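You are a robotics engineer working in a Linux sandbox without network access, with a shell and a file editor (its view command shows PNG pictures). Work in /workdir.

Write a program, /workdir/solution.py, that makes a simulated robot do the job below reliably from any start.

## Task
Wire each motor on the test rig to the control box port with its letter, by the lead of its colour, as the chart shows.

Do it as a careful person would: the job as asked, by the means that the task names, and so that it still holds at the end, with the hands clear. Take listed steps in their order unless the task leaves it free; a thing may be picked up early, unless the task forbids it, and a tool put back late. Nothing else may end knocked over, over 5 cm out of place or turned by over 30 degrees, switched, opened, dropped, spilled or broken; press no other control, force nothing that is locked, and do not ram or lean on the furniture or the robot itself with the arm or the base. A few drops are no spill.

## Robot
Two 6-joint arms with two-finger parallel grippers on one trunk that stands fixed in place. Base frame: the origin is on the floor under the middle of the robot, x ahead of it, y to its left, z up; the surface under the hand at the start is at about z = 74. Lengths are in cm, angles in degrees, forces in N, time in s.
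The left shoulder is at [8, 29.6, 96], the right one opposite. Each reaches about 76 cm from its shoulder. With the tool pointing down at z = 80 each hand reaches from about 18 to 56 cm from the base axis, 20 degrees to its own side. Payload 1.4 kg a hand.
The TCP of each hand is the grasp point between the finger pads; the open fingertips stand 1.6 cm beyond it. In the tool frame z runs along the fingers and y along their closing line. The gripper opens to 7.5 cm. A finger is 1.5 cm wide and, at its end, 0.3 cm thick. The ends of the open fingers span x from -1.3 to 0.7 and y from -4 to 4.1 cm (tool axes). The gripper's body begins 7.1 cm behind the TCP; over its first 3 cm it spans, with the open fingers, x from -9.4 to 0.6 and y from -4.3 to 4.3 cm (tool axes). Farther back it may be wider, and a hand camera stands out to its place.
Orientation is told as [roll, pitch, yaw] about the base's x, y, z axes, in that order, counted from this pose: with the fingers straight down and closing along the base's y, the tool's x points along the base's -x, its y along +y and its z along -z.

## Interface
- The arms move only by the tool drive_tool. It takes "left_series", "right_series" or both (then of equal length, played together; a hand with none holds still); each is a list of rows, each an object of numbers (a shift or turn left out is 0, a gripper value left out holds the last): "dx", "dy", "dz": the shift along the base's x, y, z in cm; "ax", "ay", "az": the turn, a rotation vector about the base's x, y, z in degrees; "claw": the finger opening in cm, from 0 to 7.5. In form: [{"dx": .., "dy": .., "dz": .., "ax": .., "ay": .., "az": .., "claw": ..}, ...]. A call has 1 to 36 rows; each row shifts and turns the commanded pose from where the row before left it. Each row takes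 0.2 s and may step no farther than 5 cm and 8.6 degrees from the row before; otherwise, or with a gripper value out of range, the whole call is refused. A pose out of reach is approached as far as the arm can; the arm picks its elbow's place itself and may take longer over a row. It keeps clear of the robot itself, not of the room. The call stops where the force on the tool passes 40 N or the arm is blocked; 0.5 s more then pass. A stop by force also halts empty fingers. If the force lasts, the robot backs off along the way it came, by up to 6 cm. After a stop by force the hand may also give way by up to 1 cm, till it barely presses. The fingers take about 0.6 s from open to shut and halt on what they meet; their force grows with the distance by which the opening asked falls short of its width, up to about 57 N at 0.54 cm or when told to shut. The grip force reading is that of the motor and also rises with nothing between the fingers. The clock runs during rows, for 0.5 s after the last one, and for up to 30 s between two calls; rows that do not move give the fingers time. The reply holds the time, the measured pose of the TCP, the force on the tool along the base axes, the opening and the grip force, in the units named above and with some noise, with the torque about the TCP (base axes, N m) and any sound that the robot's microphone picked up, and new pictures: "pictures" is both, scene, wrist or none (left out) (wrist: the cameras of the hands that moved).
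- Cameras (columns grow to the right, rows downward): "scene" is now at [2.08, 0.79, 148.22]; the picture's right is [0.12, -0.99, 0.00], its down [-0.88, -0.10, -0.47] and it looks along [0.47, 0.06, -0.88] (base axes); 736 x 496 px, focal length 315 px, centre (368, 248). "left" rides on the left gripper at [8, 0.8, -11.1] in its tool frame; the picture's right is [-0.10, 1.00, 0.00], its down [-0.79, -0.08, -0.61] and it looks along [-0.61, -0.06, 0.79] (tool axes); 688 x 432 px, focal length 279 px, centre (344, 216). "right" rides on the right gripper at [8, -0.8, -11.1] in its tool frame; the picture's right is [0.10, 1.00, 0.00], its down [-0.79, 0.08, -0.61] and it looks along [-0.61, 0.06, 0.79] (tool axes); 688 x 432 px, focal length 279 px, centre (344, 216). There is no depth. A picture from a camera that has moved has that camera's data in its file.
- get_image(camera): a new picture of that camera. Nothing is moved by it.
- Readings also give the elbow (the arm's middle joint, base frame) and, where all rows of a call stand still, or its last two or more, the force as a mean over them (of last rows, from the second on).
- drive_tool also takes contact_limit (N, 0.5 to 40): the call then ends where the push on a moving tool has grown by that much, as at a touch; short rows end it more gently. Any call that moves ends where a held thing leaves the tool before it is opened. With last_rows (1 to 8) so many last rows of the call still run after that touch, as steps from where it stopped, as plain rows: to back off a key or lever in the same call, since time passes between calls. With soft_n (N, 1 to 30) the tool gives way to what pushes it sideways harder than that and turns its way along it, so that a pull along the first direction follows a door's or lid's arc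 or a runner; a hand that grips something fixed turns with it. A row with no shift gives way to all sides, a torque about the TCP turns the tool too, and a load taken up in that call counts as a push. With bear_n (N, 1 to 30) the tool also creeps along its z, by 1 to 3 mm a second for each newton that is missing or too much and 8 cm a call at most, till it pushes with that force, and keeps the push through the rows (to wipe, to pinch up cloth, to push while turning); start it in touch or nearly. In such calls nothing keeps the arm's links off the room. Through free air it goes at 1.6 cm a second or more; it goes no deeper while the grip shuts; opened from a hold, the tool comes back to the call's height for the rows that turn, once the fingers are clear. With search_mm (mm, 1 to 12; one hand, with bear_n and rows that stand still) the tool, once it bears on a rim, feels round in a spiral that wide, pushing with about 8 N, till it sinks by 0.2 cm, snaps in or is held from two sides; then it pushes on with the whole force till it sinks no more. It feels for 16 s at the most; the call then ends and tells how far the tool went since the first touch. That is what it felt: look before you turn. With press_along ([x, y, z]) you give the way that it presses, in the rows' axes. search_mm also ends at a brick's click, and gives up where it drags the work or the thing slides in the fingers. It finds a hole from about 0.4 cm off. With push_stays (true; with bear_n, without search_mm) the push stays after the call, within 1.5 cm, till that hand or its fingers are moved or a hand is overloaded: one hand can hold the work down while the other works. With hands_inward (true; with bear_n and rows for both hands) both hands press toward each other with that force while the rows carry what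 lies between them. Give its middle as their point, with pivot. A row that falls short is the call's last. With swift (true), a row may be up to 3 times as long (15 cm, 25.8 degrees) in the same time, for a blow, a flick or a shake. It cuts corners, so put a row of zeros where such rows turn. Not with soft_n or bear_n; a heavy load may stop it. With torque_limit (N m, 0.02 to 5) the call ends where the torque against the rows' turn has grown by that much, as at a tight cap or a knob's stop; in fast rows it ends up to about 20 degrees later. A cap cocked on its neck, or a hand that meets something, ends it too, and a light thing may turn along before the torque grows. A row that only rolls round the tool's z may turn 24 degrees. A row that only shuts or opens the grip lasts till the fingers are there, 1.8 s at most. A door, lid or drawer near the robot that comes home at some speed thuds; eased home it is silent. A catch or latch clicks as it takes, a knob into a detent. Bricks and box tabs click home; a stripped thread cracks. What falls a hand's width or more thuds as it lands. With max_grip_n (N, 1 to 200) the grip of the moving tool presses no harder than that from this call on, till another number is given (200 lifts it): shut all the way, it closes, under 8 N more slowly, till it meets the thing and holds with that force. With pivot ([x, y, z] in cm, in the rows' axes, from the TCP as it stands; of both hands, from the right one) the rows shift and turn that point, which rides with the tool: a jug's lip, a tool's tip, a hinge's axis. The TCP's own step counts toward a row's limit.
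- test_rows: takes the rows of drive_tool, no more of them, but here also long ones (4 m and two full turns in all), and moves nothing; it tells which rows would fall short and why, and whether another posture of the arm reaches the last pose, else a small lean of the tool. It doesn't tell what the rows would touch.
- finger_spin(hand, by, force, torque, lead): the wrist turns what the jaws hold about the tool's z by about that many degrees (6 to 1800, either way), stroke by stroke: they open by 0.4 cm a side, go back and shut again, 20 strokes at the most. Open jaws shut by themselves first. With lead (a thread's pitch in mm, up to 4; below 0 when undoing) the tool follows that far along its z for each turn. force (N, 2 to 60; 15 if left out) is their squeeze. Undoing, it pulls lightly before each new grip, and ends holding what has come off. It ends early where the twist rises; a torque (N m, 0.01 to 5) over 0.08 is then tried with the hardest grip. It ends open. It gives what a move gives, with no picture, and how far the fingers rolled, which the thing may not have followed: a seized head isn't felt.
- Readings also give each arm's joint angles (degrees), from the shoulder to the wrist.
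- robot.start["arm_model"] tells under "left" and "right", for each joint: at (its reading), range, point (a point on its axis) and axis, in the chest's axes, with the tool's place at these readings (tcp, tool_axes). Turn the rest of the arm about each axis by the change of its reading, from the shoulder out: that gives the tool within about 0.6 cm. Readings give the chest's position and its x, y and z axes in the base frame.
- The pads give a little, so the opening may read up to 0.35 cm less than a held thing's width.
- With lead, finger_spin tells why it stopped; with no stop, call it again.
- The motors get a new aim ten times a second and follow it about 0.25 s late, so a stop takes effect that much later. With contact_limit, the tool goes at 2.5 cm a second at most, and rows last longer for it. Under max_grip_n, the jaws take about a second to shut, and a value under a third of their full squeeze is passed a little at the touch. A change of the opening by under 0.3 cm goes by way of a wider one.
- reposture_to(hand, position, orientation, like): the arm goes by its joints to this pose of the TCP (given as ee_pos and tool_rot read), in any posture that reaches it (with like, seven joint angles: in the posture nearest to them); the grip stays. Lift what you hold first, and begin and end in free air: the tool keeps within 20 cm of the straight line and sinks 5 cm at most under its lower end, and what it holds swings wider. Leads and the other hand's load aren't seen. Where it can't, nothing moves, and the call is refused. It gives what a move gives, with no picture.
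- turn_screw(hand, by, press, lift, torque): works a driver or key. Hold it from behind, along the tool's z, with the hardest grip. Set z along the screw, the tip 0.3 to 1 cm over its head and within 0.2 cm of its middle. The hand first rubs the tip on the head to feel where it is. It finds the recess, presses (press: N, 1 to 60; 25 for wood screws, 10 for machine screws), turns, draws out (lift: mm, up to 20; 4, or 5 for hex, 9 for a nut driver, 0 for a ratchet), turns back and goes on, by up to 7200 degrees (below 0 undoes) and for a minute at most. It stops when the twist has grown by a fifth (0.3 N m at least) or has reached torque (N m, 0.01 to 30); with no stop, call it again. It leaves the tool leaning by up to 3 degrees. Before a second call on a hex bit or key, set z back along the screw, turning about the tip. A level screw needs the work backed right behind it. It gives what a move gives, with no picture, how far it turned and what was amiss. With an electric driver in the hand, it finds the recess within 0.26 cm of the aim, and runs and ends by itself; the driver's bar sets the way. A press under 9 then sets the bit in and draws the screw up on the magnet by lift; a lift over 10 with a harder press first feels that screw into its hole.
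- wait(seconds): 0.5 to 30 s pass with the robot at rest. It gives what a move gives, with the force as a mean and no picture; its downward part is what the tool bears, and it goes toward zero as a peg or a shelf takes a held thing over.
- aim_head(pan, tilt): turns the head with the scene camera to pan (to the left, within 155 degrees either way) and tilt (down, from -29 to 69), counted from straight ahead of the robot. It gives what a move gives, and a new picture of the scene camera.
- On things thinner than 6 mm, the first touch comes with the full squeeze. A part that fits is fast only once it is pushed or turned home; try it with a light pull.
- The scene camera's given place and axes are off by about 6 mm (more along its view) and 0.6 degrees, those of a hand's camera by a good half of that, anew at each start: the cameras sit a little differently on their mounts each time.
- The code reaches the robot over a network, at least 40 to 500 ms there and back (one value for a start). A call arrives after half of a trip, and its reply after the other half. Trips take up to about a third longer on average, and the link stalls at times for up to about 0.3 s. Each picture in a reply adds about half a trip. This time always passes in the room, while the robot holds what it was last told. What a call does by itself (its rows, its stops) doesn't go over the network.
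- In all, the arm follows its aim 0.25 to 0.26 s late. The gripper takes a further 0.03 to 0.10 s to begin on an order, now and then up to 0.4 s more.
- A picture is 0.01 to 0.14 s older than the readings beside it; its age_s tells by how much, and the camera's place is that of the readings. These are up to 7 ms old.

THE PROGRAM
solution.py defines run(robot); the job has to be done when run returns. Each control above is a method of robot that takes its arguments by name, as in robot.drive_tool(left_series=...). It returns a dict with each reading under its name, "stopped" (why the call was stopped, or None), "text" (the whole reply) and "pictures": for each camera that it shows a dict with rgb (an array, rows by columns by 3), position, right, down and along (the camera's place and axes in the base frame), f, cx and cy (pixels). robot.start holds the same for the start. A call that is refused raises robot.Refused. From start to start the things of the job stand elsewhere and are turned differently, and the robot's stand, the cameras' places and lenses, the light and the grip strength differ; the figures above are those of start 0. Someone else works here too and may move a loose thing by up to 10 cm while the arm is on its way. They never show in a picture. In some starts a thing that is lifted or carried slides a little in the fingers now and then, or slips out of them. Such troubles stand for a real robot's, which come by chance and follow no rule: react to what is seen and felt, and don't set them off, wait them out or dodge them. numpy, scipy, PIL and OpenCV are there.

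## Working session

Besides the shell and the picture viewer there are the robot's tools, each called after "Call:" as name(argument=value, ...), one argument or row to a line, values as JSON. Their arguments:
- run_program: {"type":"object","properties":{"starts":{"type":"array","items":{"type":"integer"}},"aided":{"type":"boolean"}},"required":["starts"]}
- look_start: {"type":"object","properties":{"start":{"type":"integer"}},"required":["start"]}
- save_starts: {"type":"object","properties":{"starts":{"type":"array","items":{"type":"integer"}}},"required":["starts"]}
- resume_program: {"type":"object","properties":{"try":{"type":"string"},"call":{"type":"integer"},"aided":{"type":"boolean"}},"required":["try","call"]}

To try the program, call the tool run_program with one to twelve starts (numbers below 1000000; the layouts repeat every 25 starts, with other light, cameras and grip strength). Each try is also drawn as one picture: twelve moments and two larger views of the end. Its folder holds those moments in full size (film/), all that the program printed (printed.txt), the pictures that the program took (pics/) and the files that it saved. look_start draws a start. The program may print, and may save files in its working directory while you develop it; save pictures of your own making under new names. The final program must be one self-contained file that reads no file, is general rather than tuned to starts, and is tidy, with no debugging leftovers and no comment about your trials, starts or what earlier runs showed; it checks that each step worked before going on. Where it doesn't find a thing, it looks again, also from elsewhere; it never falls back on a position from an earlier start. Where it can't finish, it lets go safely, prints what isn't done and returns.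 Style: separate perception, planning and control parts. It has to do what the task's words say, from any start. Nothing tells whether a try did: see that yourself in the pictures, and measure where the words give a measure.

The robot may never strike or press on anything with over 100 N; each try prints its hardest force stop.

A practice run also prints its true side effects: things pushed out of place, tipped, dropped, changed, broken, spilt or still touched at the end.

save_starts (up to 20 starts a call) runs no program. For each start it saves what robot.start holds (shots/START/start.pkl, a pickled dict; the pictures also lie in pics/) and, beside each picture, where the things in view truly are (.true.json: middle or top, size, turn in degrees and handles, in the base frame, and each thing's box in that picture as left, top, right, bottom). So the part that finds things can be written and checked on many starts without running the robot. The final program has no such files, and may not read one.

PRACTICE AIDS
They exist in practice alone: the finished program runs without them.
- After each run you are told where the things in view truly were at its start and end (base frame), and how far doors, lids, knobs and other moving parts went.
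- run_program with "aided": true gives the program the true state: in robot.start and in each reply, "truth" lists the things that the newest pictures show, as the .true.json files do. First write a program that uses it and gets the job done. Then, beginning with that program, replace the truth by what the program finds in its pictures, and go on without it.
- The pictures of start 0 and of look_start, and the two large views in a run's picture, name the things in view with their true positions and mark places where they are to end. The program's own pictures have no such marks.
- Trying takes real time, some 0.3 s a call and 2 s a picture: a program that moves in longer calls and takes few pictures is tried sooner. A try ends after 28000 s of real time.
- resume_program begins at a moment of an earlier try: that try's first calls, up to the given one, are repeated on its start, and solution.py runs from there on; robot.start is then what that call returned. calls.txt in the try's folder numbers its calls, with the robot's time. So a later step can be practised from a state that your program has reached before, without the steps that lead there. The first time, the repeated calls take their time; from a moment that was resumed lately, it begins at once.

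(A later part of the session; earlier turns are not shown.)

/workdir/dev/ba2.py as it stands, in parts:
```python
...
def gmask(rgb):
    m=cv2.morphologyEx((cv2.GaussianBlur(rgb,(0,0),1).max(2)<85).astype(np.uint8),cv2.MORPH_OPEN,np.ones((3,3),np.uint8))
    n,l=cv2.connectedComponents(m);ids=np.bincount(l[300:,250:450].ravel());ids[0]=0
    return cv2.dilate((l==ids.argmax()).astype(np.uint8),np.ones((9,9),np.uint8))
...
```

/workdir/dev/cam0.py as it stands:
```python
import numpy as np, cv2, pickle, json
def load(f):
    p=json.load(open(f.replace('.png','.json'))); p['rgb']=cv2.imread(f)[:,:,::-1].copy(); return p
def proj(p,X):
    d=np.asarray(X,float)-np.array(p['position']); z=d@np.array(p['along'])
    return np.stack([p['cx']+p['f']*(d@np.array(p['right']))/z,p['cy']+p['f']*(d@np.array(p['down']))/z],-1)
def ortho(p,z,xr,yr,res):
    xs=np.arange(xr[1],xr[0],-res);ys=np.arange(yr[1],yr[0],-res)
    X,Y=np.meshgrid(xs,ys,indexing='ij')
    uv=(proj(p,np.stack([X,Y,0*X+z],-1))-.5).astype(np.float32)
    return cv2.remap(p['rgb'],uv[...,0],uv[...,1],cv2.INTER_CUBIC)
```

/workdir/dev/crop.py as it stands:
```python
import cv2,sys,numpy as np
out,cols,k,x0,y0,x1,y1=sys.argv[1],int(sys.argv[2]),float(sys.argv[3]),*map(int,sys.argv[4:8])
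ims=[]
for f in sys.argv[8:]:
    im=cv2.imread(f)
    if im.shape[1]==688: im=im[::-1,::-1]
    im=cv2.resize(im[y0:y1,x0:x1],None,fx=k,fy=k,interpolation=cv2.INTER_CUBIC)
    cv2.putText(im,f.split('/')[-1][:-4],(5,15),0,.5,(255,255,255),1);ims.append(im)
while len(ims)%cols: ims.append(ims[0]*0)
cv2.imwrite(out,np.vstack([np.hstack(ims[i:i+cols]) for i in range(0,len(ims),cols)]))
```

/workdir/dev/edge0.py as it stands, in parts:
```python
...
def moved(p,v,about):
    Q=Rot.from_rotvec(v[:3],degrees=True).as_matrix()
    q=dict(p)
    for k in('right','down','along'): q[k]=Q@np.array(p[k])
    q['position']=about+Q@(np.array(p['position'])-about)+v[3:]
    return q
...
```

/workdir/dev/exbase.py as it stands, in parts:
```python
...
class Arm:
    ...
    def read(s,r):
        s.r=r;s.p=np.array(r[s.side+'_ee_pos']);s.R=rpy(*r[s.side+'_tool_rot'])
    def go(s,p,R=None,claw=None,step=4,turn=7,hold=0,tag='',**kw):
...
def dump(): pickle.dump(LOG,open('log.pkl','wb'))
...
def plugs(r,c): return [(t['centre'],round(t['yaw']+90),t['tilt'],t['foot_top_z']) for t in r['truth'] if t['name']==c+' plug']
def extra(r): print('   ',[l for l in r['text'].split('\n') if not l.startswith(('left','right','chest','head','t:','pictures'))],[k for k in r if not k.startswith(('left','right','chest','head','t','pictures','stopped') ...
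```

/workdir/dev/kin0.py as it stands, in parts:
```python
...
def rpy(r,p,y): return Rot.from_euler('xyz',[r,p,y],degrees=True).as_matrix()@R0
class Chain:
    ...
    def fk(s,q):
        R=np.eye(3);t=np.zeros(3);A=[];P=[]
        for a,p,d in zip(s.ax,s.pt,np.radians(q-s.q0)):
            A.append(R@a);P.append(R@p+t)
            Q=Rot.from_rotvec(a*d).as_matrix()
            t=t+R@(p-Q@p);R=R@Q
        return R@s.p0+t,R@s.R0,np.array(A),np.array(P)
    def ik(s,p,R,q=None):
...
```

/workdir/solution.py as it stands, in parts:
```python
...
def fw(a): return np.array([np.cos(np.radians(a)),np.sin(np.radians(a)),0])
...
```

```bash
cd /workdir; cat > dev/stiff.py <<'EOF'
from kin0 import *
np.set_printoptions(suppress=True,linewidth=200,precision=2)
d=pickle.load(open('shots/0/start.pkl','rb'))
c=Chain(d['arm_model']['left'],np.array(d['chest position']))
LOG=pickle.load(open('runs/005_start0/log.pkl','rb'))
for i,(_,s,r) in enumerate(LOG[8:16]):
    cp=np.array([49.35+.4*i,14.52,78.46])
    q=np.array(r['left_joint angles'])[c.k];p,R,A,P=c.fk(q)
    qm,e=c.ik(np.array(r['left_ee_pos']),rpy(*r['left_tool_rot']),q)
    qc,e=c.ik(cp,rpy(0,-30,0),q)
    J=np.vstack([np.cross(A,(p-P)/100).T,A.T])
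    tau=-J.T@np.r_[r['left_force'],r['left_moment']]
    print('fk err',p-r['left_ee_pos'],'dq',qc-qm,'tau',tau,'M',r['left_moment'])
print(q);print(J)
for _,s,r in pickle.load(open('runs/006_start0/log.pkl','rb')):
    q=np.array(r['left_joint angles'])[c.k];p,R,A,P=c.fk(q);J=np.vstack([np.cross(A,(p-P)/100).T,A.T])
    print(q,-J.T@np.r_[r['left_force'],r['left_moment']],r['left_moment'])
EOF
python3 dev/stiff.py
```

```text
fk err [-0.    0.03 -0.02] dq [-0.02  0.24 -0.28  0.22  0.19  0.1 ] tau [ 0.27 -0.05 -0.61 -0.42 -0.14  0.04] M [0.02, -0.02, 0.03]
fk err [-0.03  0.03 -0.05] dq [ 0.03  0.19 -0.19  0.19  0.22  0.14] tau [-0.06 -0.37 -1.04 -0.65  0.    0.  ] M [0.0, -0.02, 0.04]
fk err [-0.03 -0.02 -0.05] dq [-0.01  0.34 -0.24 -0.19  0.34  0.15] tau [-0.52 -0.03 -0.65 -0.46  0.11 -0.01] M [0.05, -0.06, 0.03]
fk err [0.05 0.01 0.03] dq [-0.09  0.61 -0.46 -0.84  0.49  0.15] tau [-0.7   0.42 -0.63 -0.56  0.22 -0.05] M [-0.03, -0.07, 0.02]
fk err [0.06 0.01 0.  ] dq [-0.27  0.74 -0.3  -2.04  0.32 -0.08] tau [-0.23  1.02 -0.45 -0.62  0.03  0.01] M [-0.04, -0.07, 0.01]
fk err [0.03 0.01 0.03] dq [-0.46  1.05 -0.61 -2.62  0.2  -0.17] tau [-0.29  0.66 -0.92 -0.9   0.07  0.03] M [-0.04, -0.05, 0.0]
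fk err [ 0.04 -0.   -0.01] dq [-0.46  1.23 -0.63 -3.56  0.38 -0.02] tau [-0.84  1.22 -0.87 -1.07  0.24 -0.03] M [-0.04, -0.04, 0.03]
fk err [ 0.05 -0.03  0.01] dq [-0.59  1.5  -0.82 -4.29  0.35 -0.14] tau [-0.29 -0.03 -2.53 -1.91 -0.01  0.06] M [0.0, -0.17, 0.05]
[21.  41.1 95.3 18.8 99.7 18. ]
[[-0.15 -0.16 -0.35 -0.22  0.05 -0.  ]
 [-0.44  0.06  0.13  0.08  0.16 -0.04]
 [-0.   -0.45 -0.28 -0.06  0.01 -0.  ]
 [ 0.    0.36  0.36  0.36  0.85 -0.45]
 [ 0.    0.93  0.93  0.93 -0.33 -0.01]
 [-1.    0.    0.    0.    0.42  0.89]]
[ 21.5  38.6 101.7  11.3 100.3  18.7] [-0.04 -0.06 -0.48 -0.33 -0.03  0.01] [0.03, -0.02, 0.03]
[20.1 46.3 83.2 32.  97.8 16.2] [-2.16  0.99 -1.61 -1.86  0.71 -0.09] [-0.01, -0.04, 0.01]
[20.1 46.3 83.3 32.  97.8 16.2] [-1.86  1.18 -1.31 -1.69  0.6  -0.1 ] [-0.01, -0.03, 0.04]
[20.4 46.4 83.2 31.7 96.8 16.6] [-2.2   0.77 -2.03 -2.09  0.61 -0.1 ] [0.08, -0.18, 0.06]
[ 20.5  37.   88.3  21.  101.3  17.2] [-0.52  0.17  1.86  1.42  0.28 -0.21] [-0.05, 0.12, 0.04]
```

```bash
cd /workdir; (cat dev/exbase.py; sed -n '/^class Chain/,/^if __name__/p' dev/kin0.py | head -n -1) > dev/ex2.py; cat >> dev/ex2.py <<'EOF'
K=np.array([80,80,80,10,10,10.])
np.set_printoptions(suppress=True,linewidth=200,precision=2)
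def give(ch,A,F,at):
    q=np.array(A.r[A.side+'_joint angles'])[ch.k];p,R,ax,P=ch.fk(q)
    dq=np.degrees(np.cross(ax,(p+at-P)/100)@F/K)
    p2,R2,_,_=ch.fk(q+dq)
    return p2-p,R2@R.T
def rv(R): return Rot.from_matrix(R).as_rotvec(degrees=True)
def path(A,poses,**kw):
    rows=[]
    for p,R in poses:
        rows.append(dict(zip(['dx','dy','dz','ax','ay','az'],map(float,np.r_[p-A.cp,rv(R@A.cR.T)]))));A.cp=np.array(p);A.cR=R
    r=A.robot.drive_tool(**{A.side+'_series':rows},**kw);A.read(r);LOG.append(('',A.side,r));return r
def settle(A,p,R,n=4):
    out=[]
    for i in range(n):
        e=p-A.p
        out.append(e)
        if abs(e[1:]).max()<.02 and abs(e[0])<.08: break
        path(A,[(A.cp+e,A.cR)])
    out.append(p-A.p)
    return np.array(out).round(2).tolist()
EOF
cat dev/ex2.py > solution.py; cat >> solution.py <<'EOF'
def run(robot):
    L=Arm(robot,'left');ch=Chain(pickle.load(open('/workdir/shots/0/start.pkl','rb'))['arm_model']['left'] if 'arm_model' not in robot.start else robot.start['arm_model']['left'],np.array([0,0,96.]))
    L.cp=np.array([49.35,14.52,78.46]);L.cR=R=rpy(0,-30,0)
    at=np.array([2.5,0,-1.1]);X=np.array([1.,0,0])
    print(give(ch,L,X*10,at)[0],rv(give(ch,L,X*10,at)[1]))
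    base=np.array([49.55,14.62,78.53])
    for dy,dz in [(0,0),(.05,0),(.1,0),(.15,0),(-.05,0),(-.1,0),(0,.06),(0,.12),(0,.18),(0,-.06),(0,-.12),(0,-.18)]:
        p=base+[0,dy,dz]
        path(L,[(p+[0,0,-.07],R)]*2)
        s=settle(L,p,R);c0=L.cp.copy();p0=L.p.copy()
        print(dy,dz,s,plugs(L.r,'yellow')[0])
        d,Q=give(ch,L,X*1.5,at)
        r=path(L,[(c0+X*.3,R),(c0+X*.6,R),(c0+X*.8,R),(c0+X*.8+d,Q@R),(c0+X*.8+d,Q@R)])
        print('    ->',r['t'],L.p-p0,rv(L.R@R.T),r['left_force'],plugs(r,'yellow')[0]);extra(r)
        path(L,[(c0+X*.5,R),(c0-X*.5,R)])
    p=base;path(L,[(p+[0,0,-.07],R)]*2);print(settle(L,p,R));c0=L.cp.copy();p0=L.p.copy()
    for F in (0,2,4,6,8,10,13,16,0):
        d,Q=give(ch,L,X*F,at);c1=c0+X*1.1+d
        n=4;a=L.cp.copy();w=rv(Q@R@L.cR.T);b=L.cR
        r=path(L,[(a+(c1-a)*k/n,Rot.from_rotvec(w*k/n,degrees=True).as_matrix()@b) for k in (1,2,3,4,4,4)],pictures='wrist' if F in(4,10,16) else 'none')
        print('F',F,r['t'],L.p-p0,rv(L.R@R.T),r['left_force'],plugs(r,'yellow')[0],r['stopped']);extra(r)
    r=L.go(L.cp,claw=3,pictures='wrist');print(plugs(r,'yellow'));extra(r)
    r=L.go(L.cp+[-3,0,4],pictures='wrist');print(plugs(r,'yellow'));extra(r)
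    dump()
EOF
```

```text
(no output)
```

Call:
resume_program(
  try="005_start0",
  call=10,
  aided=true,
)

```text
start 0: the program ran to its end; ended at 113 s after 83 calls; force stops 1, the hardest at 40 N; side effects: none; picture: runs/007_start0/film.png
truly, at the start (base frame, cm): blue motor lead middle [35.8, 33.2, 74.3]; blue plug middle [46.5, 37.9, 74.6], turned -81.0 degrees; blue plug middle [47.4, 31.9, 74.6], turned -81.0 degrees; yellow motor lead middle [28.6, 19.8, 74.3]; yellow plug middle [40.3, 20.7, 74.6], turned -101.0 degrees; yellow plug middle [39.1, 14.8, 74.6], turned -101.0 degrees; green motor lead middle [33.8, 6.0, 74.3]; green plug middle [45.5, 6.6, 74.6], turned -102.0 degrees; green plug middle [44.2, 0.8, 74.6], turned -102.0 degrees; red motor lead middle [31.0, -7.4, 74.3]; red plug middle [42.6, -6.3, 74.6], turned -100.0 degrees; red plug middle [41.6, -12.2, 74.6], turned -100.0 degrees
truly, at the end (base frame, cm): blue motor lead middle [35.8, 33.2, 74.3]; blue plug middle [46.5, 37.9, 74.6], turned -81.0 degrees; blue plug middle [47.4, 31.9, 74.6], turned -81.0 degrees; yellow motor lead middle [38.4, 14.1, 75.0]; yellow plug middle [51.1, 14.6, 77.4], turned -90.0 degrees; yellow plug middle [47.0, 8.1, 74.6], turned -101.0 degrees; green motor lead middle [33.8, 6.0, 74.3]; green plug middle [45.5, 6.6, 74.6], turned -102.0 degrees; green plug middle [44.2, 0.8, 74.6], turned -102.0 degrees; red motor lead middle [31.0, -7.4, 74.3]; red plug middle [42.6, -6.3, 74.6], turned -100.0 degrees; red plug middle [41.6, -12.2, 74.6], turned -100.0 degrees; wiring chart middle [73.1, 7.3, 83.8], turned -97.0 degrees; lamp bulb middle [82.1, 31.0, 77.7], turned -90.0 degrees
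, 0, 90, [76.6, 77.8])
    -> 87.7 [ 0.49  0.   -0.14] [ 0.09  0.7  -0.15] [-0.1, -0.1, 0.8] ([50.4, 14.6, 77.0], 0, 89, [76.3, 77.6])
    [] []
[[0.02, -0.04, 0.17], [0.11, -0.01, 0.19], [0.03, -0.01, 0.07], [0.03, -0.01, 0.06], [0.01, -0.01, 0.01]]
F 0 95.0 [ 0.54 -0.01  0.17] [ 0.35  1.6  -0.2 ] [-4.4, 0.6, 0.9] ([50.4, 14.6, 77.5], 0, 88, [76.8, 78.2]) None
    [] []
F 2 96.9 [0.74 0.   0.18] [ 0.35  1.4  -0.3 ] [-2.9, -0.2, 0.0] ([50.5, 14.6, 77.5], 0, 88, [76.8, 78.1]) None
    [] []
F 4 98.7 [0.79 0.   0.24] [ 0.26  1.3  -0.05] [-5.0, -1.0, 0.8] ([50.6, 14.6, 77.5], 0, 88, [76.8, 78.1]) None
    [] []
F 6 100.7 [0.96 0.03 0.21] [ 0.18  0.9  -0.1 ] [-6.8, -0.6, 1.5] ([50.7, 14.6, 77.5], 0, 88, [76.8, 78.1]) None
    [] []
F 8 102.5 [1.01 0.03 0.25] [0.17 0.8  0.1 ] [-9.8, 1.2, -0.3] ([50.7, 14.6, 77.5], 0, 88, [76.8, 78.1]) None
    [] []
F 10 104.3 [1.19 0.04 0.29] [0.09 0.5  0.15] [-12.2, 0.7, -0.2] ([50.8, 14.6, 77.5], 0, 89, [76.8, 78.1]) None
    [] []
F 13 106.8 [ 1.22 -0.03  0.11] [ 0.   0.5 -0.2] [1.0, 0.0, -2.0] ([51.2, 14.6, 77.4], 0, 89, [76.8, 78.1]) stopped in row 6 (left hand): the arm was blocked; the commanded pose is now the measured one
    ['heard: snap', 'stops so far: 1', 'stopped in row 6 (left hand): the arm was blocked; the commanded pose is now the measured one'] ['heard', 'stops so far']
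F 16 108.6 [1.29 0.03 0.16] [-0.52 -0.6   0.2 ] [-0.1, -1.1, -3.7] ([51.2, 14.6, 77.4], 0, 90, [76.8, 78.0]) None
    ['stops so far: 1'] ['stops so far']
F 0 110.5 [ 0.7  -0.36 -0.22] [ 2.1   3.66 -1.21] [-1.7, 3.7, 18.5] ([51.1, 14.6, 77.5], 0, 87, [76.7, 78.2]) None
    ['stops so far: 1'] ['stops so far']
 left t 111.5 cmd [50.84 14.55 78.95] err [-2.36 -0.28 -3.1 ] [ 2.5  7.9 -2.1] F [-0.4, 0.4, -0.1] w 2.97 0.0 stopped in row 1 (left hand): the force on the tool passed its limit at 40 N (the readings are from after the stop); the commanded pose is now the measured one
[([51.1, 14.6, 77.4], 0, 90, [76.8, 78.0]), ([47.0, 8.1, 74.6], -11, 90, [74.0, 75.2])]
    ['stops so far: 2, the hardest at 40 N', 'stopped in row 1 (left hand): the force on the tool passed its limit at 40 N (the readings are from after the stop); the commanded pose is now the measured one'] ['stops so far']
 left t 112.6 cmd [47.84 14.55 82.95] err [-2.8  -0.28 -3.57] [ 2.5  9.1 -2.6] F [4.5, -2.1, -1.9] w 2.97 0.0 None
[([51.1, 14.6, 77.4], 0, 90, [76.8, 78.0]), ([47.0, 8.1, 74.6], -11, 90, [74.0, 75.2])]
    ['stops so far: 2, the hardest at 40 N'] ['stops so far']
```

```bash
cd /workdir; cat $(ls -d runs/* | tail -1)/printed.txt | grep -v '\[\] \[\]' | head -24
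```

```text
[ 6.97 -0.64  5.02] [ -3.54 -16.59   3.08]
0 0 [[0.07, 0.1, 0.03], [-0.07, -0.1, -0.03], [-0.02, -0.01, -0.02], [-0.02, -0.01, -0.02]] ([50.0, 14.7, 77.4], 0, 90, [76.8, 78.0])
    -> 22.0 [ 0.61 -0.02  0.06] [ 0.09  0.4  -0.25] [-2.4, -0.5, 1.6] ([50.5, 14.6, 77.4], 0, 90, [76.8, 78.0])
0.05 0 [[0.01, 0.0, -0.01], [0.01, 0.0, -0.01]] ([50.0, 14.8, 77.4], 1, 90, [76.8, 78.0])
    -> 25.7 [ 0.58 -0.01  0.06] [ 0.   0.3 -0.2] [-4.4, 2.3, 1.2] ([50.5, 14.6, 77.4], 0, 90, [76.8, 78.0])
0.1 0 [[0.0, -0.0, 0.03], [-0.01, 0.02, -0.08], [-0.01, -0.03, -0.01], [0.01, 0.02, -0.03], [0.01, 0.02, -0.02]] ([50.0, 14.8, 77.4], 0, 90, [76.8, 78.0])
    -> 32.8 [ 0.6   0.1  -0.03] [ 0.09  0.4  -0.15] [-6.8, 1.5, -0.7] ([50.5, 14.7, 77.3], 0, 90, [76.7, 77.9])
0.15 0 [[0.13, -0.04, 0.14], [-0.09, -0.03, -0.11], [-0.08, 0.04, -0.09], [-0.07, 0.02, -0.05], [0.0, 0.0, 0.03]] ([50.0, 14.9, 77.3], 0, 90, [76.7, 77.9])
    -> 39.9 [ 0.51  0.02 -0.23] [0.17 0.2  0.1 ] [-4.3, 1.5, 0.5] ([50.4, 14.8, 77.1], 0, 90, [76.5, 77.7])
-0.05 0 [[-0.02, -0.15, -0.09], [0.06, -0.08, 0.06], [-0.04, 0.04, 0.01], [-0.04, 0.04, 0.01], [-0.05, 0.03, 0.01]] ([50.1, 14.7, 77.3], 0, 90, [76.7, 77.9])
    -> 47.0 [0.45 0.04 0.08] [0.09 0.3  0.05] [-3.1, 2.6, 0.9] ([50.4, 14.6, 77.4], 0, 90, [76.8, 78.0])
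-0.1 0 [[0.06, -0.01, 0.06], [-0.05, 0.01, -0.03], [-0.04, 0.04, -0.02], [-0.04, 0.04, -0.02], [0.09, 0.02, 0.07]] ([49.9, 14.6, 77.3], 0, 90, [76.7, 77.9])
    -> 54.1 [0.71 0.07 0.13] [ 0.09  0.2  -0.05] [-5.2, 1.0, 1.1] ([50.5, 14.5, 77.4], 0, 90, [76.8, 78.0])
0 0.06 [[-0.05, 0.02, -0.12], [-0.01, 0.0, 0.0], [-0.01, 0.0, 0.0]] ([50.0, 14.7, 77.4], 0, 90, [76.8, 78.0])
    -> 58.7 [0.59 0.03 0.02] [ 0.09  0.3  -0.05] [-3.9, 0.4, 1.3] ([50.5, 14.6, 77.4], 0, 90, [76.8, 78.0])
0 0.12 [[-0.02, 0.0, -0.01], [-0.02, 0.0, -0.01]] ([50.1, 14.8, 77.5], 0, 90, [76.9, 78.1])
    -> 62.4 [ 0.55  0.04 -0.04] [0.17 0.3  0.1 ] [-3.3, 0.3, -0.6] ([50.5, 14.6, 77.4], 0, 90, [76.8, 78.0])
0 0.18 [[0.03, -0.04, 0.06], [-0.02, -0.02, -0.02], [-0.02, -0.02, -0.02], [-0.01, 0.01, -0.02], [-0.01, 0.01, -0.02]] ([50.0, 14.8, 77.5], 0, 90, [76.9, 78.2])
    -> 68.6 [ 0.6  -0.02 -0.1 ] [0.26 0.3  0.15] [-2.1, -0.7, 0.7] ([50.5, 14.6, 77.4], 0, 89, [76.8, 78.0])
0 -0.06 [[0.06, 0.0, -0.09], [0.13, -0.03, 0.1], [-0.11, 0.04, 0.01], [-0.11, -0.02, 0.02], [-0.05, 0.07, 0.03]] ([50.0, 14.7, 77.3], 0, 90, [76.6, 77.9])
    -> 75.7 [0.58 0.03 0.19] [ 0.09  0.3  -0.15] [-5.0, 1.2, 1.3] ([50.5, 14.5, 77.4], 0, 89, [76.8, 78.0])
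0 -0.12 [[-0.03, 0.0, -0.08], [-0.03, -0.01, -0.06], [0.01, 0.01, 0.06], [0.01, -0.01, 0.07], [0.01, -0.01, 0.07]] ([50.0, 14.7, 77.1], 0, 90, [76.5, 77.8])
    -> 83.2 [ 0.53 -0.12  0.3 ] [ 0.17  0.4  -0.  ] [0.2, -0.3, 1.3] ([50.5, 14.6, 77.4], 0, 89, [76.8, 78.1])
0 -0.18 [[-0.07, 0.02, -0.1], [-0.02, -0.01, -0.01], [-0.02, -0.01, -0.01]] ([50.0, 14.7, 77.2], 0, 90, [76.6, 77.8])
```

```bash
cd /workdir; cat dev/ex2.py > solution.py; cat >> solution.py <<'EOF'
def allp(r):
    print('     ',' '.join(f"{t['name'][0]}{t['centre']}{round(t['yaw']+90)}/{t['tilt']}/{t['foot_top_z'][1]-t['foot_top_z'][0]:.1f}" for t in r['truth'] if 'plug' in t['name']).replace(', ',','), r.get('heard',''))
def run(robot):
    L=Arm(robot,'left');R=Arm(robot,'right')
    L.go([28,45,98]);R.go([28,-45,98])
    robot.aim_head(pan=0,tilt=58)
    d=np.array([-.25,.08,.1])
    g=np.array([47.4,31.9,75.76])-.8*fw(9)-d
    L.go(g+[0,0,5],rpy(0,-30,9),claw=3.6)
    L.go(g,step=1,hold=1)
    L.go(g,claw=0)
    for p in ([46,32,80],[46,26,80],[46,20,80],[46,14,80],[46,6,80],[46,-2,80],[44,0,86],[42,0,92],[40,0,98],[38,0,106],[36,0,114],[36,20,114],[40,20,100],[44,20,90],[46,20,80]):
        allp(L.go(p,rpy(0,-30,0),step=2,pictures='both'))
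    L.go([46,20,75.8],step=1)
    allp(L.go(L.cp,claw=3,pictures='wrist'))
    allp(L.go([28,45,98],pictures='scene'))
EOF
```

```text
(no output)
```

Call:
run_program(
  starts=[0],
  aided=true,
)

```text
start 0: the program ran to its end; ended at 42 s after 24 calls; force stops 1, the hardest at 42 N; side effects: none; picture: runs/008_start0/film.png
truly, at the start (base frame, cm): blue motor lead middle [35.8, 33.2, 74.3]; blue plug middle [46.5, 37.9, 74.6], turned -81.0 degrees; blue plug middle [47.4, 31.9, 74.6], turned -81.0 degrees; yellow motor lead middle [28.6, 19.8, 74.3]; yellow plug middle [40.3, 20.7, 74.6], turned -101.0 degrees; yellow plug middle [39.1, 14.8, 74.6], turned -101.0 degrees; green motor lead middle [33.8, 6.0, 74.3]; green plug middle [45.5, 6.6, 74.6], turned -102.0 degrees; green plug middle [44.2, 0.8, 74.6], turned -102.0 degrees; red motor lead middle [31.0, -7.4, 74.3]; red plug middle [42.6, -6.3, 74.6], turned -100.0 degrees; red plug middle [41.6, -12.2, 74.6], turned -100.0 degrees
truly, at the end (base frame, cm): blue motor lead middle [38.2, 27.6, 74.5]; blue plug middle [34.8, 17.3, 74.7], turned 159.0 degrees; blue plug middle [47.5, 20.7, 74.7], turned -116.0 degrees; yellow motor lead middle [28.5, 19.4, 74.3]; yellow plug middle [40.2, 20.5, 74.6], turned -98.0 degrees; yellow plug middle [39.0, 14.6, 74.6], turned -94.0 degrees; green motor lead middle [33.8, 6.0, 74.3]; green plug middle [45.5, 6.6, 74.6], turned -102.0 degrees; green plug middle [44.2, 0.8, 74.6], turned -102.0 degrees; red motor lead middle [31.0, -7.4, 74.3]; red plug middle [42.6, -6.3, 74.6], turned -100.0 degrees; red plug middle [41.6, -12.2, 74.6], turned -100.0 degrees
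33.9,14.4,76.1]177/44/4.3 b[37.8,0.1,107.1]0/90/1.2 y[40.2,20.4,74.6]-8/90/1.2 y[39.0,14.7,74.6]-3/90/1.2 g[45.5,6.6,74.6]-12/90/1.2 g[44.2,0.8,74.6]-12/90/1.2 r[42.6,-6.3,74.6]-10/90/1.2 r[41.6,-12.2,74.6]-10/90/1.2 
 left t 30.1 cmd [ 36.  20. 114.] err [ 1.32  0.01 -5.65] [ 0.   0.2 -0.1] F [1.5, -1.3, 2.1] w 1.46 56.9 None
      b[33.7,16.5,75.8]142/42/4.2 b[37.7,19.9,107.1]0/90/1.2 y[40.2,20.4,74.6]-8/90/1.2 y[39.0,14.6,74.6]-4/90/1.2 g[45.5,6.6,74.6]-12/90/1.2 g[44.2,0.8,74.6]-12/90/1.2 r[42.6,-6.3,74.6]-10/90/1.2 r[41.6,-12.2,74.6]-10/90/1.2 
 left t 32.5 cmd [ 40.  20. 100.] err [ 1.31  0.02 -5.45] [-0.1 -0.2 -0.2] F [0.0, -1.0, 1.8] w 1.46 56.8 None
      b[34.0,17.2,75.1]22/77/2.5 b[41.7,19.9,93.3]0/90/1.2 y[40.2,20.4,74.6]-8/90/1.2 y[39.0,14.6,74.6]-4/90/1.2 g[45.5,6.6,74.6]-12/90/1.2 g[44.2,0.8,74.6]-12/90/1.2 r[42.6,-6.3,74.6]-10/90/1.2 r[41.6,-12.2,74.6]-10/90/1.2 
 left t 34.5 cmd [44. 20. 90.] err [ 1.33 -0.02 -5.44] [-0.1 -0.3 -0.3] F [-1.3, 0.6, 1.8] w 1.46 57.2 None
      b[35.3,17.2,74.8]263/90/1.7 b[45.8,20.0,83.3]0/90/1.3 y[40.2,20.4,74.6]-8/90/1.2 y[39.0,14.6,74.6]-4/90/1.2 g[45.5,6.6,74.6]-12/90/1.2 g[44.2,0.8,74.6]-12/90/1.2 r[42.6,-6.3,74.6]-10/90/1.2 r[41.6,-12.2,74.6]-10/90/1.2 
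 left t 36.4 cmd [46. 20. 80.] err [ 1.28 -0.1  -4.3 ] [ 0.1 -0.3 -0.3] F [-10.5, 2.7, 11.0] w 1.46 56.6 None
      b[35.2,17.2,74.8]264/90/1.7 b[47.8,20.0,74.6]0/90/1.2 y[40.2,20.4,74.6]-8/90/1.2 y[39.0,14.6,74.6]-4/90/1.2 g[45.5,6.6,74.6]-12/90/1.2 g[44.2,0.8,74.6]-12/90/1.2 r[42.6,-6.3,74.6]-10/90/1.2 r[41.6,-12.2,74.6]-10/90/1.2 
 left t 38.2 cmd [46.  20.  75.8] err [0.97 0.04 0.  ] [ 0.6  0.6 -0.7] F [-0.3, 0.3, 3.3] w 1.46 57.3 stopped in row 5 (left hand): the force on the tool passed its limit at 42 N (the readings are from after the stop); the commanded pose is now the measured one
 left t 39.2 cmd [46.  20.  75.8] err [ 1.3  -0.04 -0.08] [ 0.4 -0.1 -0.6] F [-1.8, 0.6, 1.9] w 2.97 0.1 None
      b[34.8,17.3,74.7]249/86/1.6 b[47.6,20.3,74.7]-26/87/1.4 y[40.2,20.5,74.6]-8/91/1.3 y[39.0,14.6,74.6]-4/90/1.2 g[45.5,6.6,74.6]-12/90/1.2 g[44.2,0.8,74.6]-12/90/1.2 r[42.6,-6.3,74.6]-10/90/1.2 r[41.6,-12.2,74.6]-10/90/1.2 
 left t 42.2 cmd [28. 45. 98.] err [ 1.28 -0.1  -0.5 ] [ 0.3 -0.  -0.3] F [-0.9, -3.4, -2.0] w 2.97 0.0 None
      b[34.8,17.3,74.7]249/86/1.6 b[47.5,20.7,74.7]-26/88/1.3 y[40.2,20.5,74.6]-8/91/1.3 y[39.0,14.6,74.6]-4/90/1.2 g[45.5,6.6,74.6]-12/90/1.2 g[44.2,0.8,74.6]-12/90/1.2 r[42.6,-6.3,74.6]-10/90/1.2 r[41.6,-12.2,74.6]-10/90/1.2
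```

```bash
cd /workdir; D=$(ls -d runs/* | tail -1); grep '^  ' $D/printed.txt | cut -c1-75; python3 dev/crop.py v/a.png 4 1.2 130 90 460 360 $(ls $D/pics/*scene.png | tail -16)
```

```text
      b[46.5,37.9,74.6]9/90/1.2 b[46.4,31.9,78.5]-1/90/1.3 y[40.3,20.7,74.6
      b[46.5,37.9,74.6]9/90/1.2 b[46.3,26.1,78.6]0/90/1.2 y[40.3,20.7,74.6]
      b[46.6,37.8,74.6]23/90/1.2 b[46.5,20.2,78.9]0/90/1.2 y[40.3,20.7,74.6
      b[46.6,37.6,74.6]38/90/1.2 b[46.5,14.2,78.8]0/90/1.2 y[40.3,20.7,74.6
      b[45.9,35.5,74.6]61/90/1.2 b[46.5,6.3,78.8]0/90/1.3 y[40.3,20.7,74.6]
      b[44.2,31.1,74.6]63/88/1.3 b[46.6,-1.6,78.6]0/90/1.3 y[40.3,20.6,74.6
      b[43.3,29.1,74.8]60/87/1.7 b[44.6,0.1,84.3]0/90/1.2 y[40.3,20.6,74.6]
      b[41.1,26.5,74.8]154/88/1.7 b[42.5,0.2,90.1]0/90/1.3 y[40.3,20.6,74.6
      b[39.5,22.9,75.0]155/80/2.3 b[40.6,0.1,96.3]0/90/1.2 y[40.2,20.6,74.6
      b[37.1,20.1,76.2]174/52/4.0 b[38.5,0.1,104.6]0/90/1.2 y[40.2,20.5,74.
      b[33.9,14.4,76.1]177/44/4.3 b[37.8,0.1,107.1]0/90/1.2 y[40.2,20.4,74.
      b[33.7,16.5,75.8]142/42/4.2 b[37.7,19.9,107.1]0/90/1.2 y[40.2,20.4,74
      b[34.0,17.2,75.1]22/77/2.5 b[41.7,19.9,93.3]0/90/1.2 y[40.2,20.4,74.6
      b[35.3,17.2,74.8]263/90/1.7 b[45.8,20.0,83.3]0/90/1.3 y[40.2,20.4,74.
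      b[35.2,17.2,74.8]264/90/1.7 b[47.8,20.0,74.6]0/90/1.2 y[40.2,20.4,74.
      b[34.8,17.3,74.7]249/86/1.6 b[47.6,20.3,74.7]-26/87/1.4 y[40.2,20.5,7
      b[34.8,17.3,74.7]249/86/1.6 b[47.5,20.7,74.7]-26/88/1.3 y[40.2,20.5,7
```

View /workdir/v/a.png

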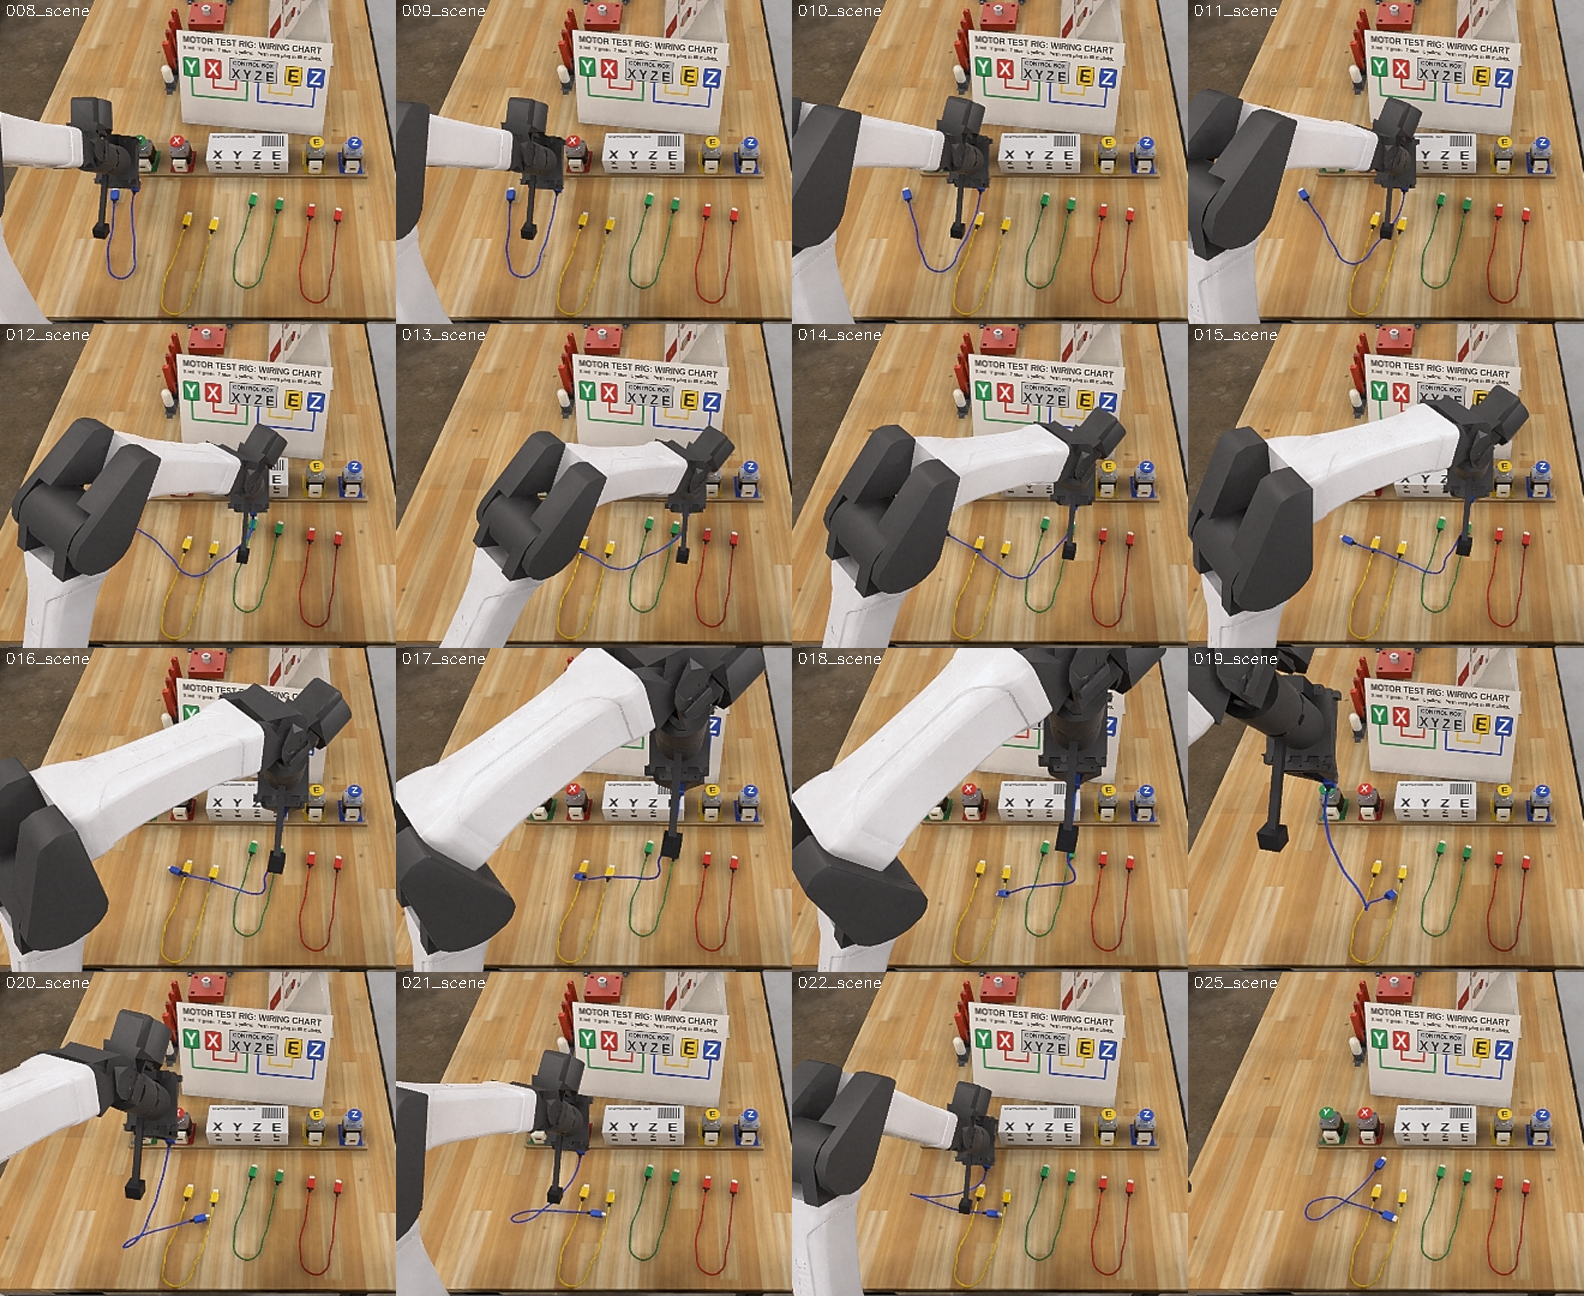

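```bash
cd /workdir; cat > dev/col.py <<'EOF'
from edge0 import *
import json
np.set_printoptions(suppress=True,linewidth=200,precision=2)
rows={}
for s in range(25):
  for cam in('scene','left','right'):
    p=load(f'shots/{s}/pics/000_{cam}.png');im=p['rgb'].astype(float)
    T=json.load(open(f'shots/{s}/pics/000_{cam}.true.json'))['things']
    wood=[]
    for t in T:
        x0,y0,x1,y1=t['box'];c=im[y0:y1,x0:x1].reshape(-1,3)
        if len(c)<20: continue
        if 'lead' in t['name']: wood.append(c[c.max(1)>90]);continue
        if 'plug' not in t['name']: continue
        n=t['name'].split()[0];r,g,b=c.T
        k=dict(blue=b-r,green=g-r,red=r-g,yellow=g-b+(g-r))[n]
        rows.setdefault((n,cam=='scene'),[]).append(c[np.argsort(-k)[:len(c)//4]].mean(0))
    if wood: rows.setdefault(('wood',cam=='scene'),[]).append(np.median(np.vstack(wood),0))
for k,v in sorted(rows.items()):
    v=np.array(v);a=np.log((v[:,0]+8)/(v[:,1]+8));b=np.log((v[:,1]+8)/(v[:,2]+8))
    print(k,len(v),'rgb',np.median(v,0).round(),'max',np.percentile(v.max(1),[0,5,50,95,100]).round(),'a',np.percentile(a,[0,5,50,95,100]),'b',np.percentile(b,[0,5,50,95,100]))
# rectified box face
m,dp,cv,V=pickle.load(open('dev/ba2.pkl','rb'))
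from ba2 import gmask
acc=0;ww=0;acc2=0;ww2=0
for v,c in zip(V,cv):
    cam=moved(v[1],c,v[2]);g=gmask(cam['rgb'])
    Y,Z=np.meshgrid(np.arange(9.5,-9.5,-1/80),np.arange(6.4,2.6,-1/80))
    for k,X in enumerate((np.stack([0*Y+m['ox'],Y+m['oy'],Z+74],-1),np.stack([(Z-2.6)*1+m['ox'],Y+m['oy'],0*Z+80.0],-1))):
        u=(proj(cam,X)-.5).astype(np.float32);w=(1-cv2.remap(g,u[...,0],u[...,1],0,borderValue=1))/np.linalg.norm(X-cam['position'],axis=2)**(4 if k==0 else -4)
        if k==0: acc=acc+cv2.remap(cam['rgb'],u[...,0],u[...,1],cv2.INTER_CUBIC)*w[...,None];ww=ww+w
        else: acc2=acc2+cv2.remap(cam['rgb'],u[...,0],u[...,1],cv2.INTER_CUBIC)*w[...,None];ww2=ww2+w
im=np.ascontiguousarray((acc/ww[...,None]).astype(np.uint8)[:,:,::-1]);im2=np.ascontiguousarray((acc2/ww2[...,None]).astype(np.uint8)[:,:,::-1])
cv2.imwrite('v/a.png',np.vstack([im,im2]))
EOF
python3 dev/col.py
```

```text
Traceback (most recent call last):
  File "/workdir/dev/col.py", line 11, in <module>
    x0,y0,x1,y1=t['box'];c=im[y0:y1,x0:x1].reshape(-1,3)
                ~^^^^^^^
KeyError: 'box'
```

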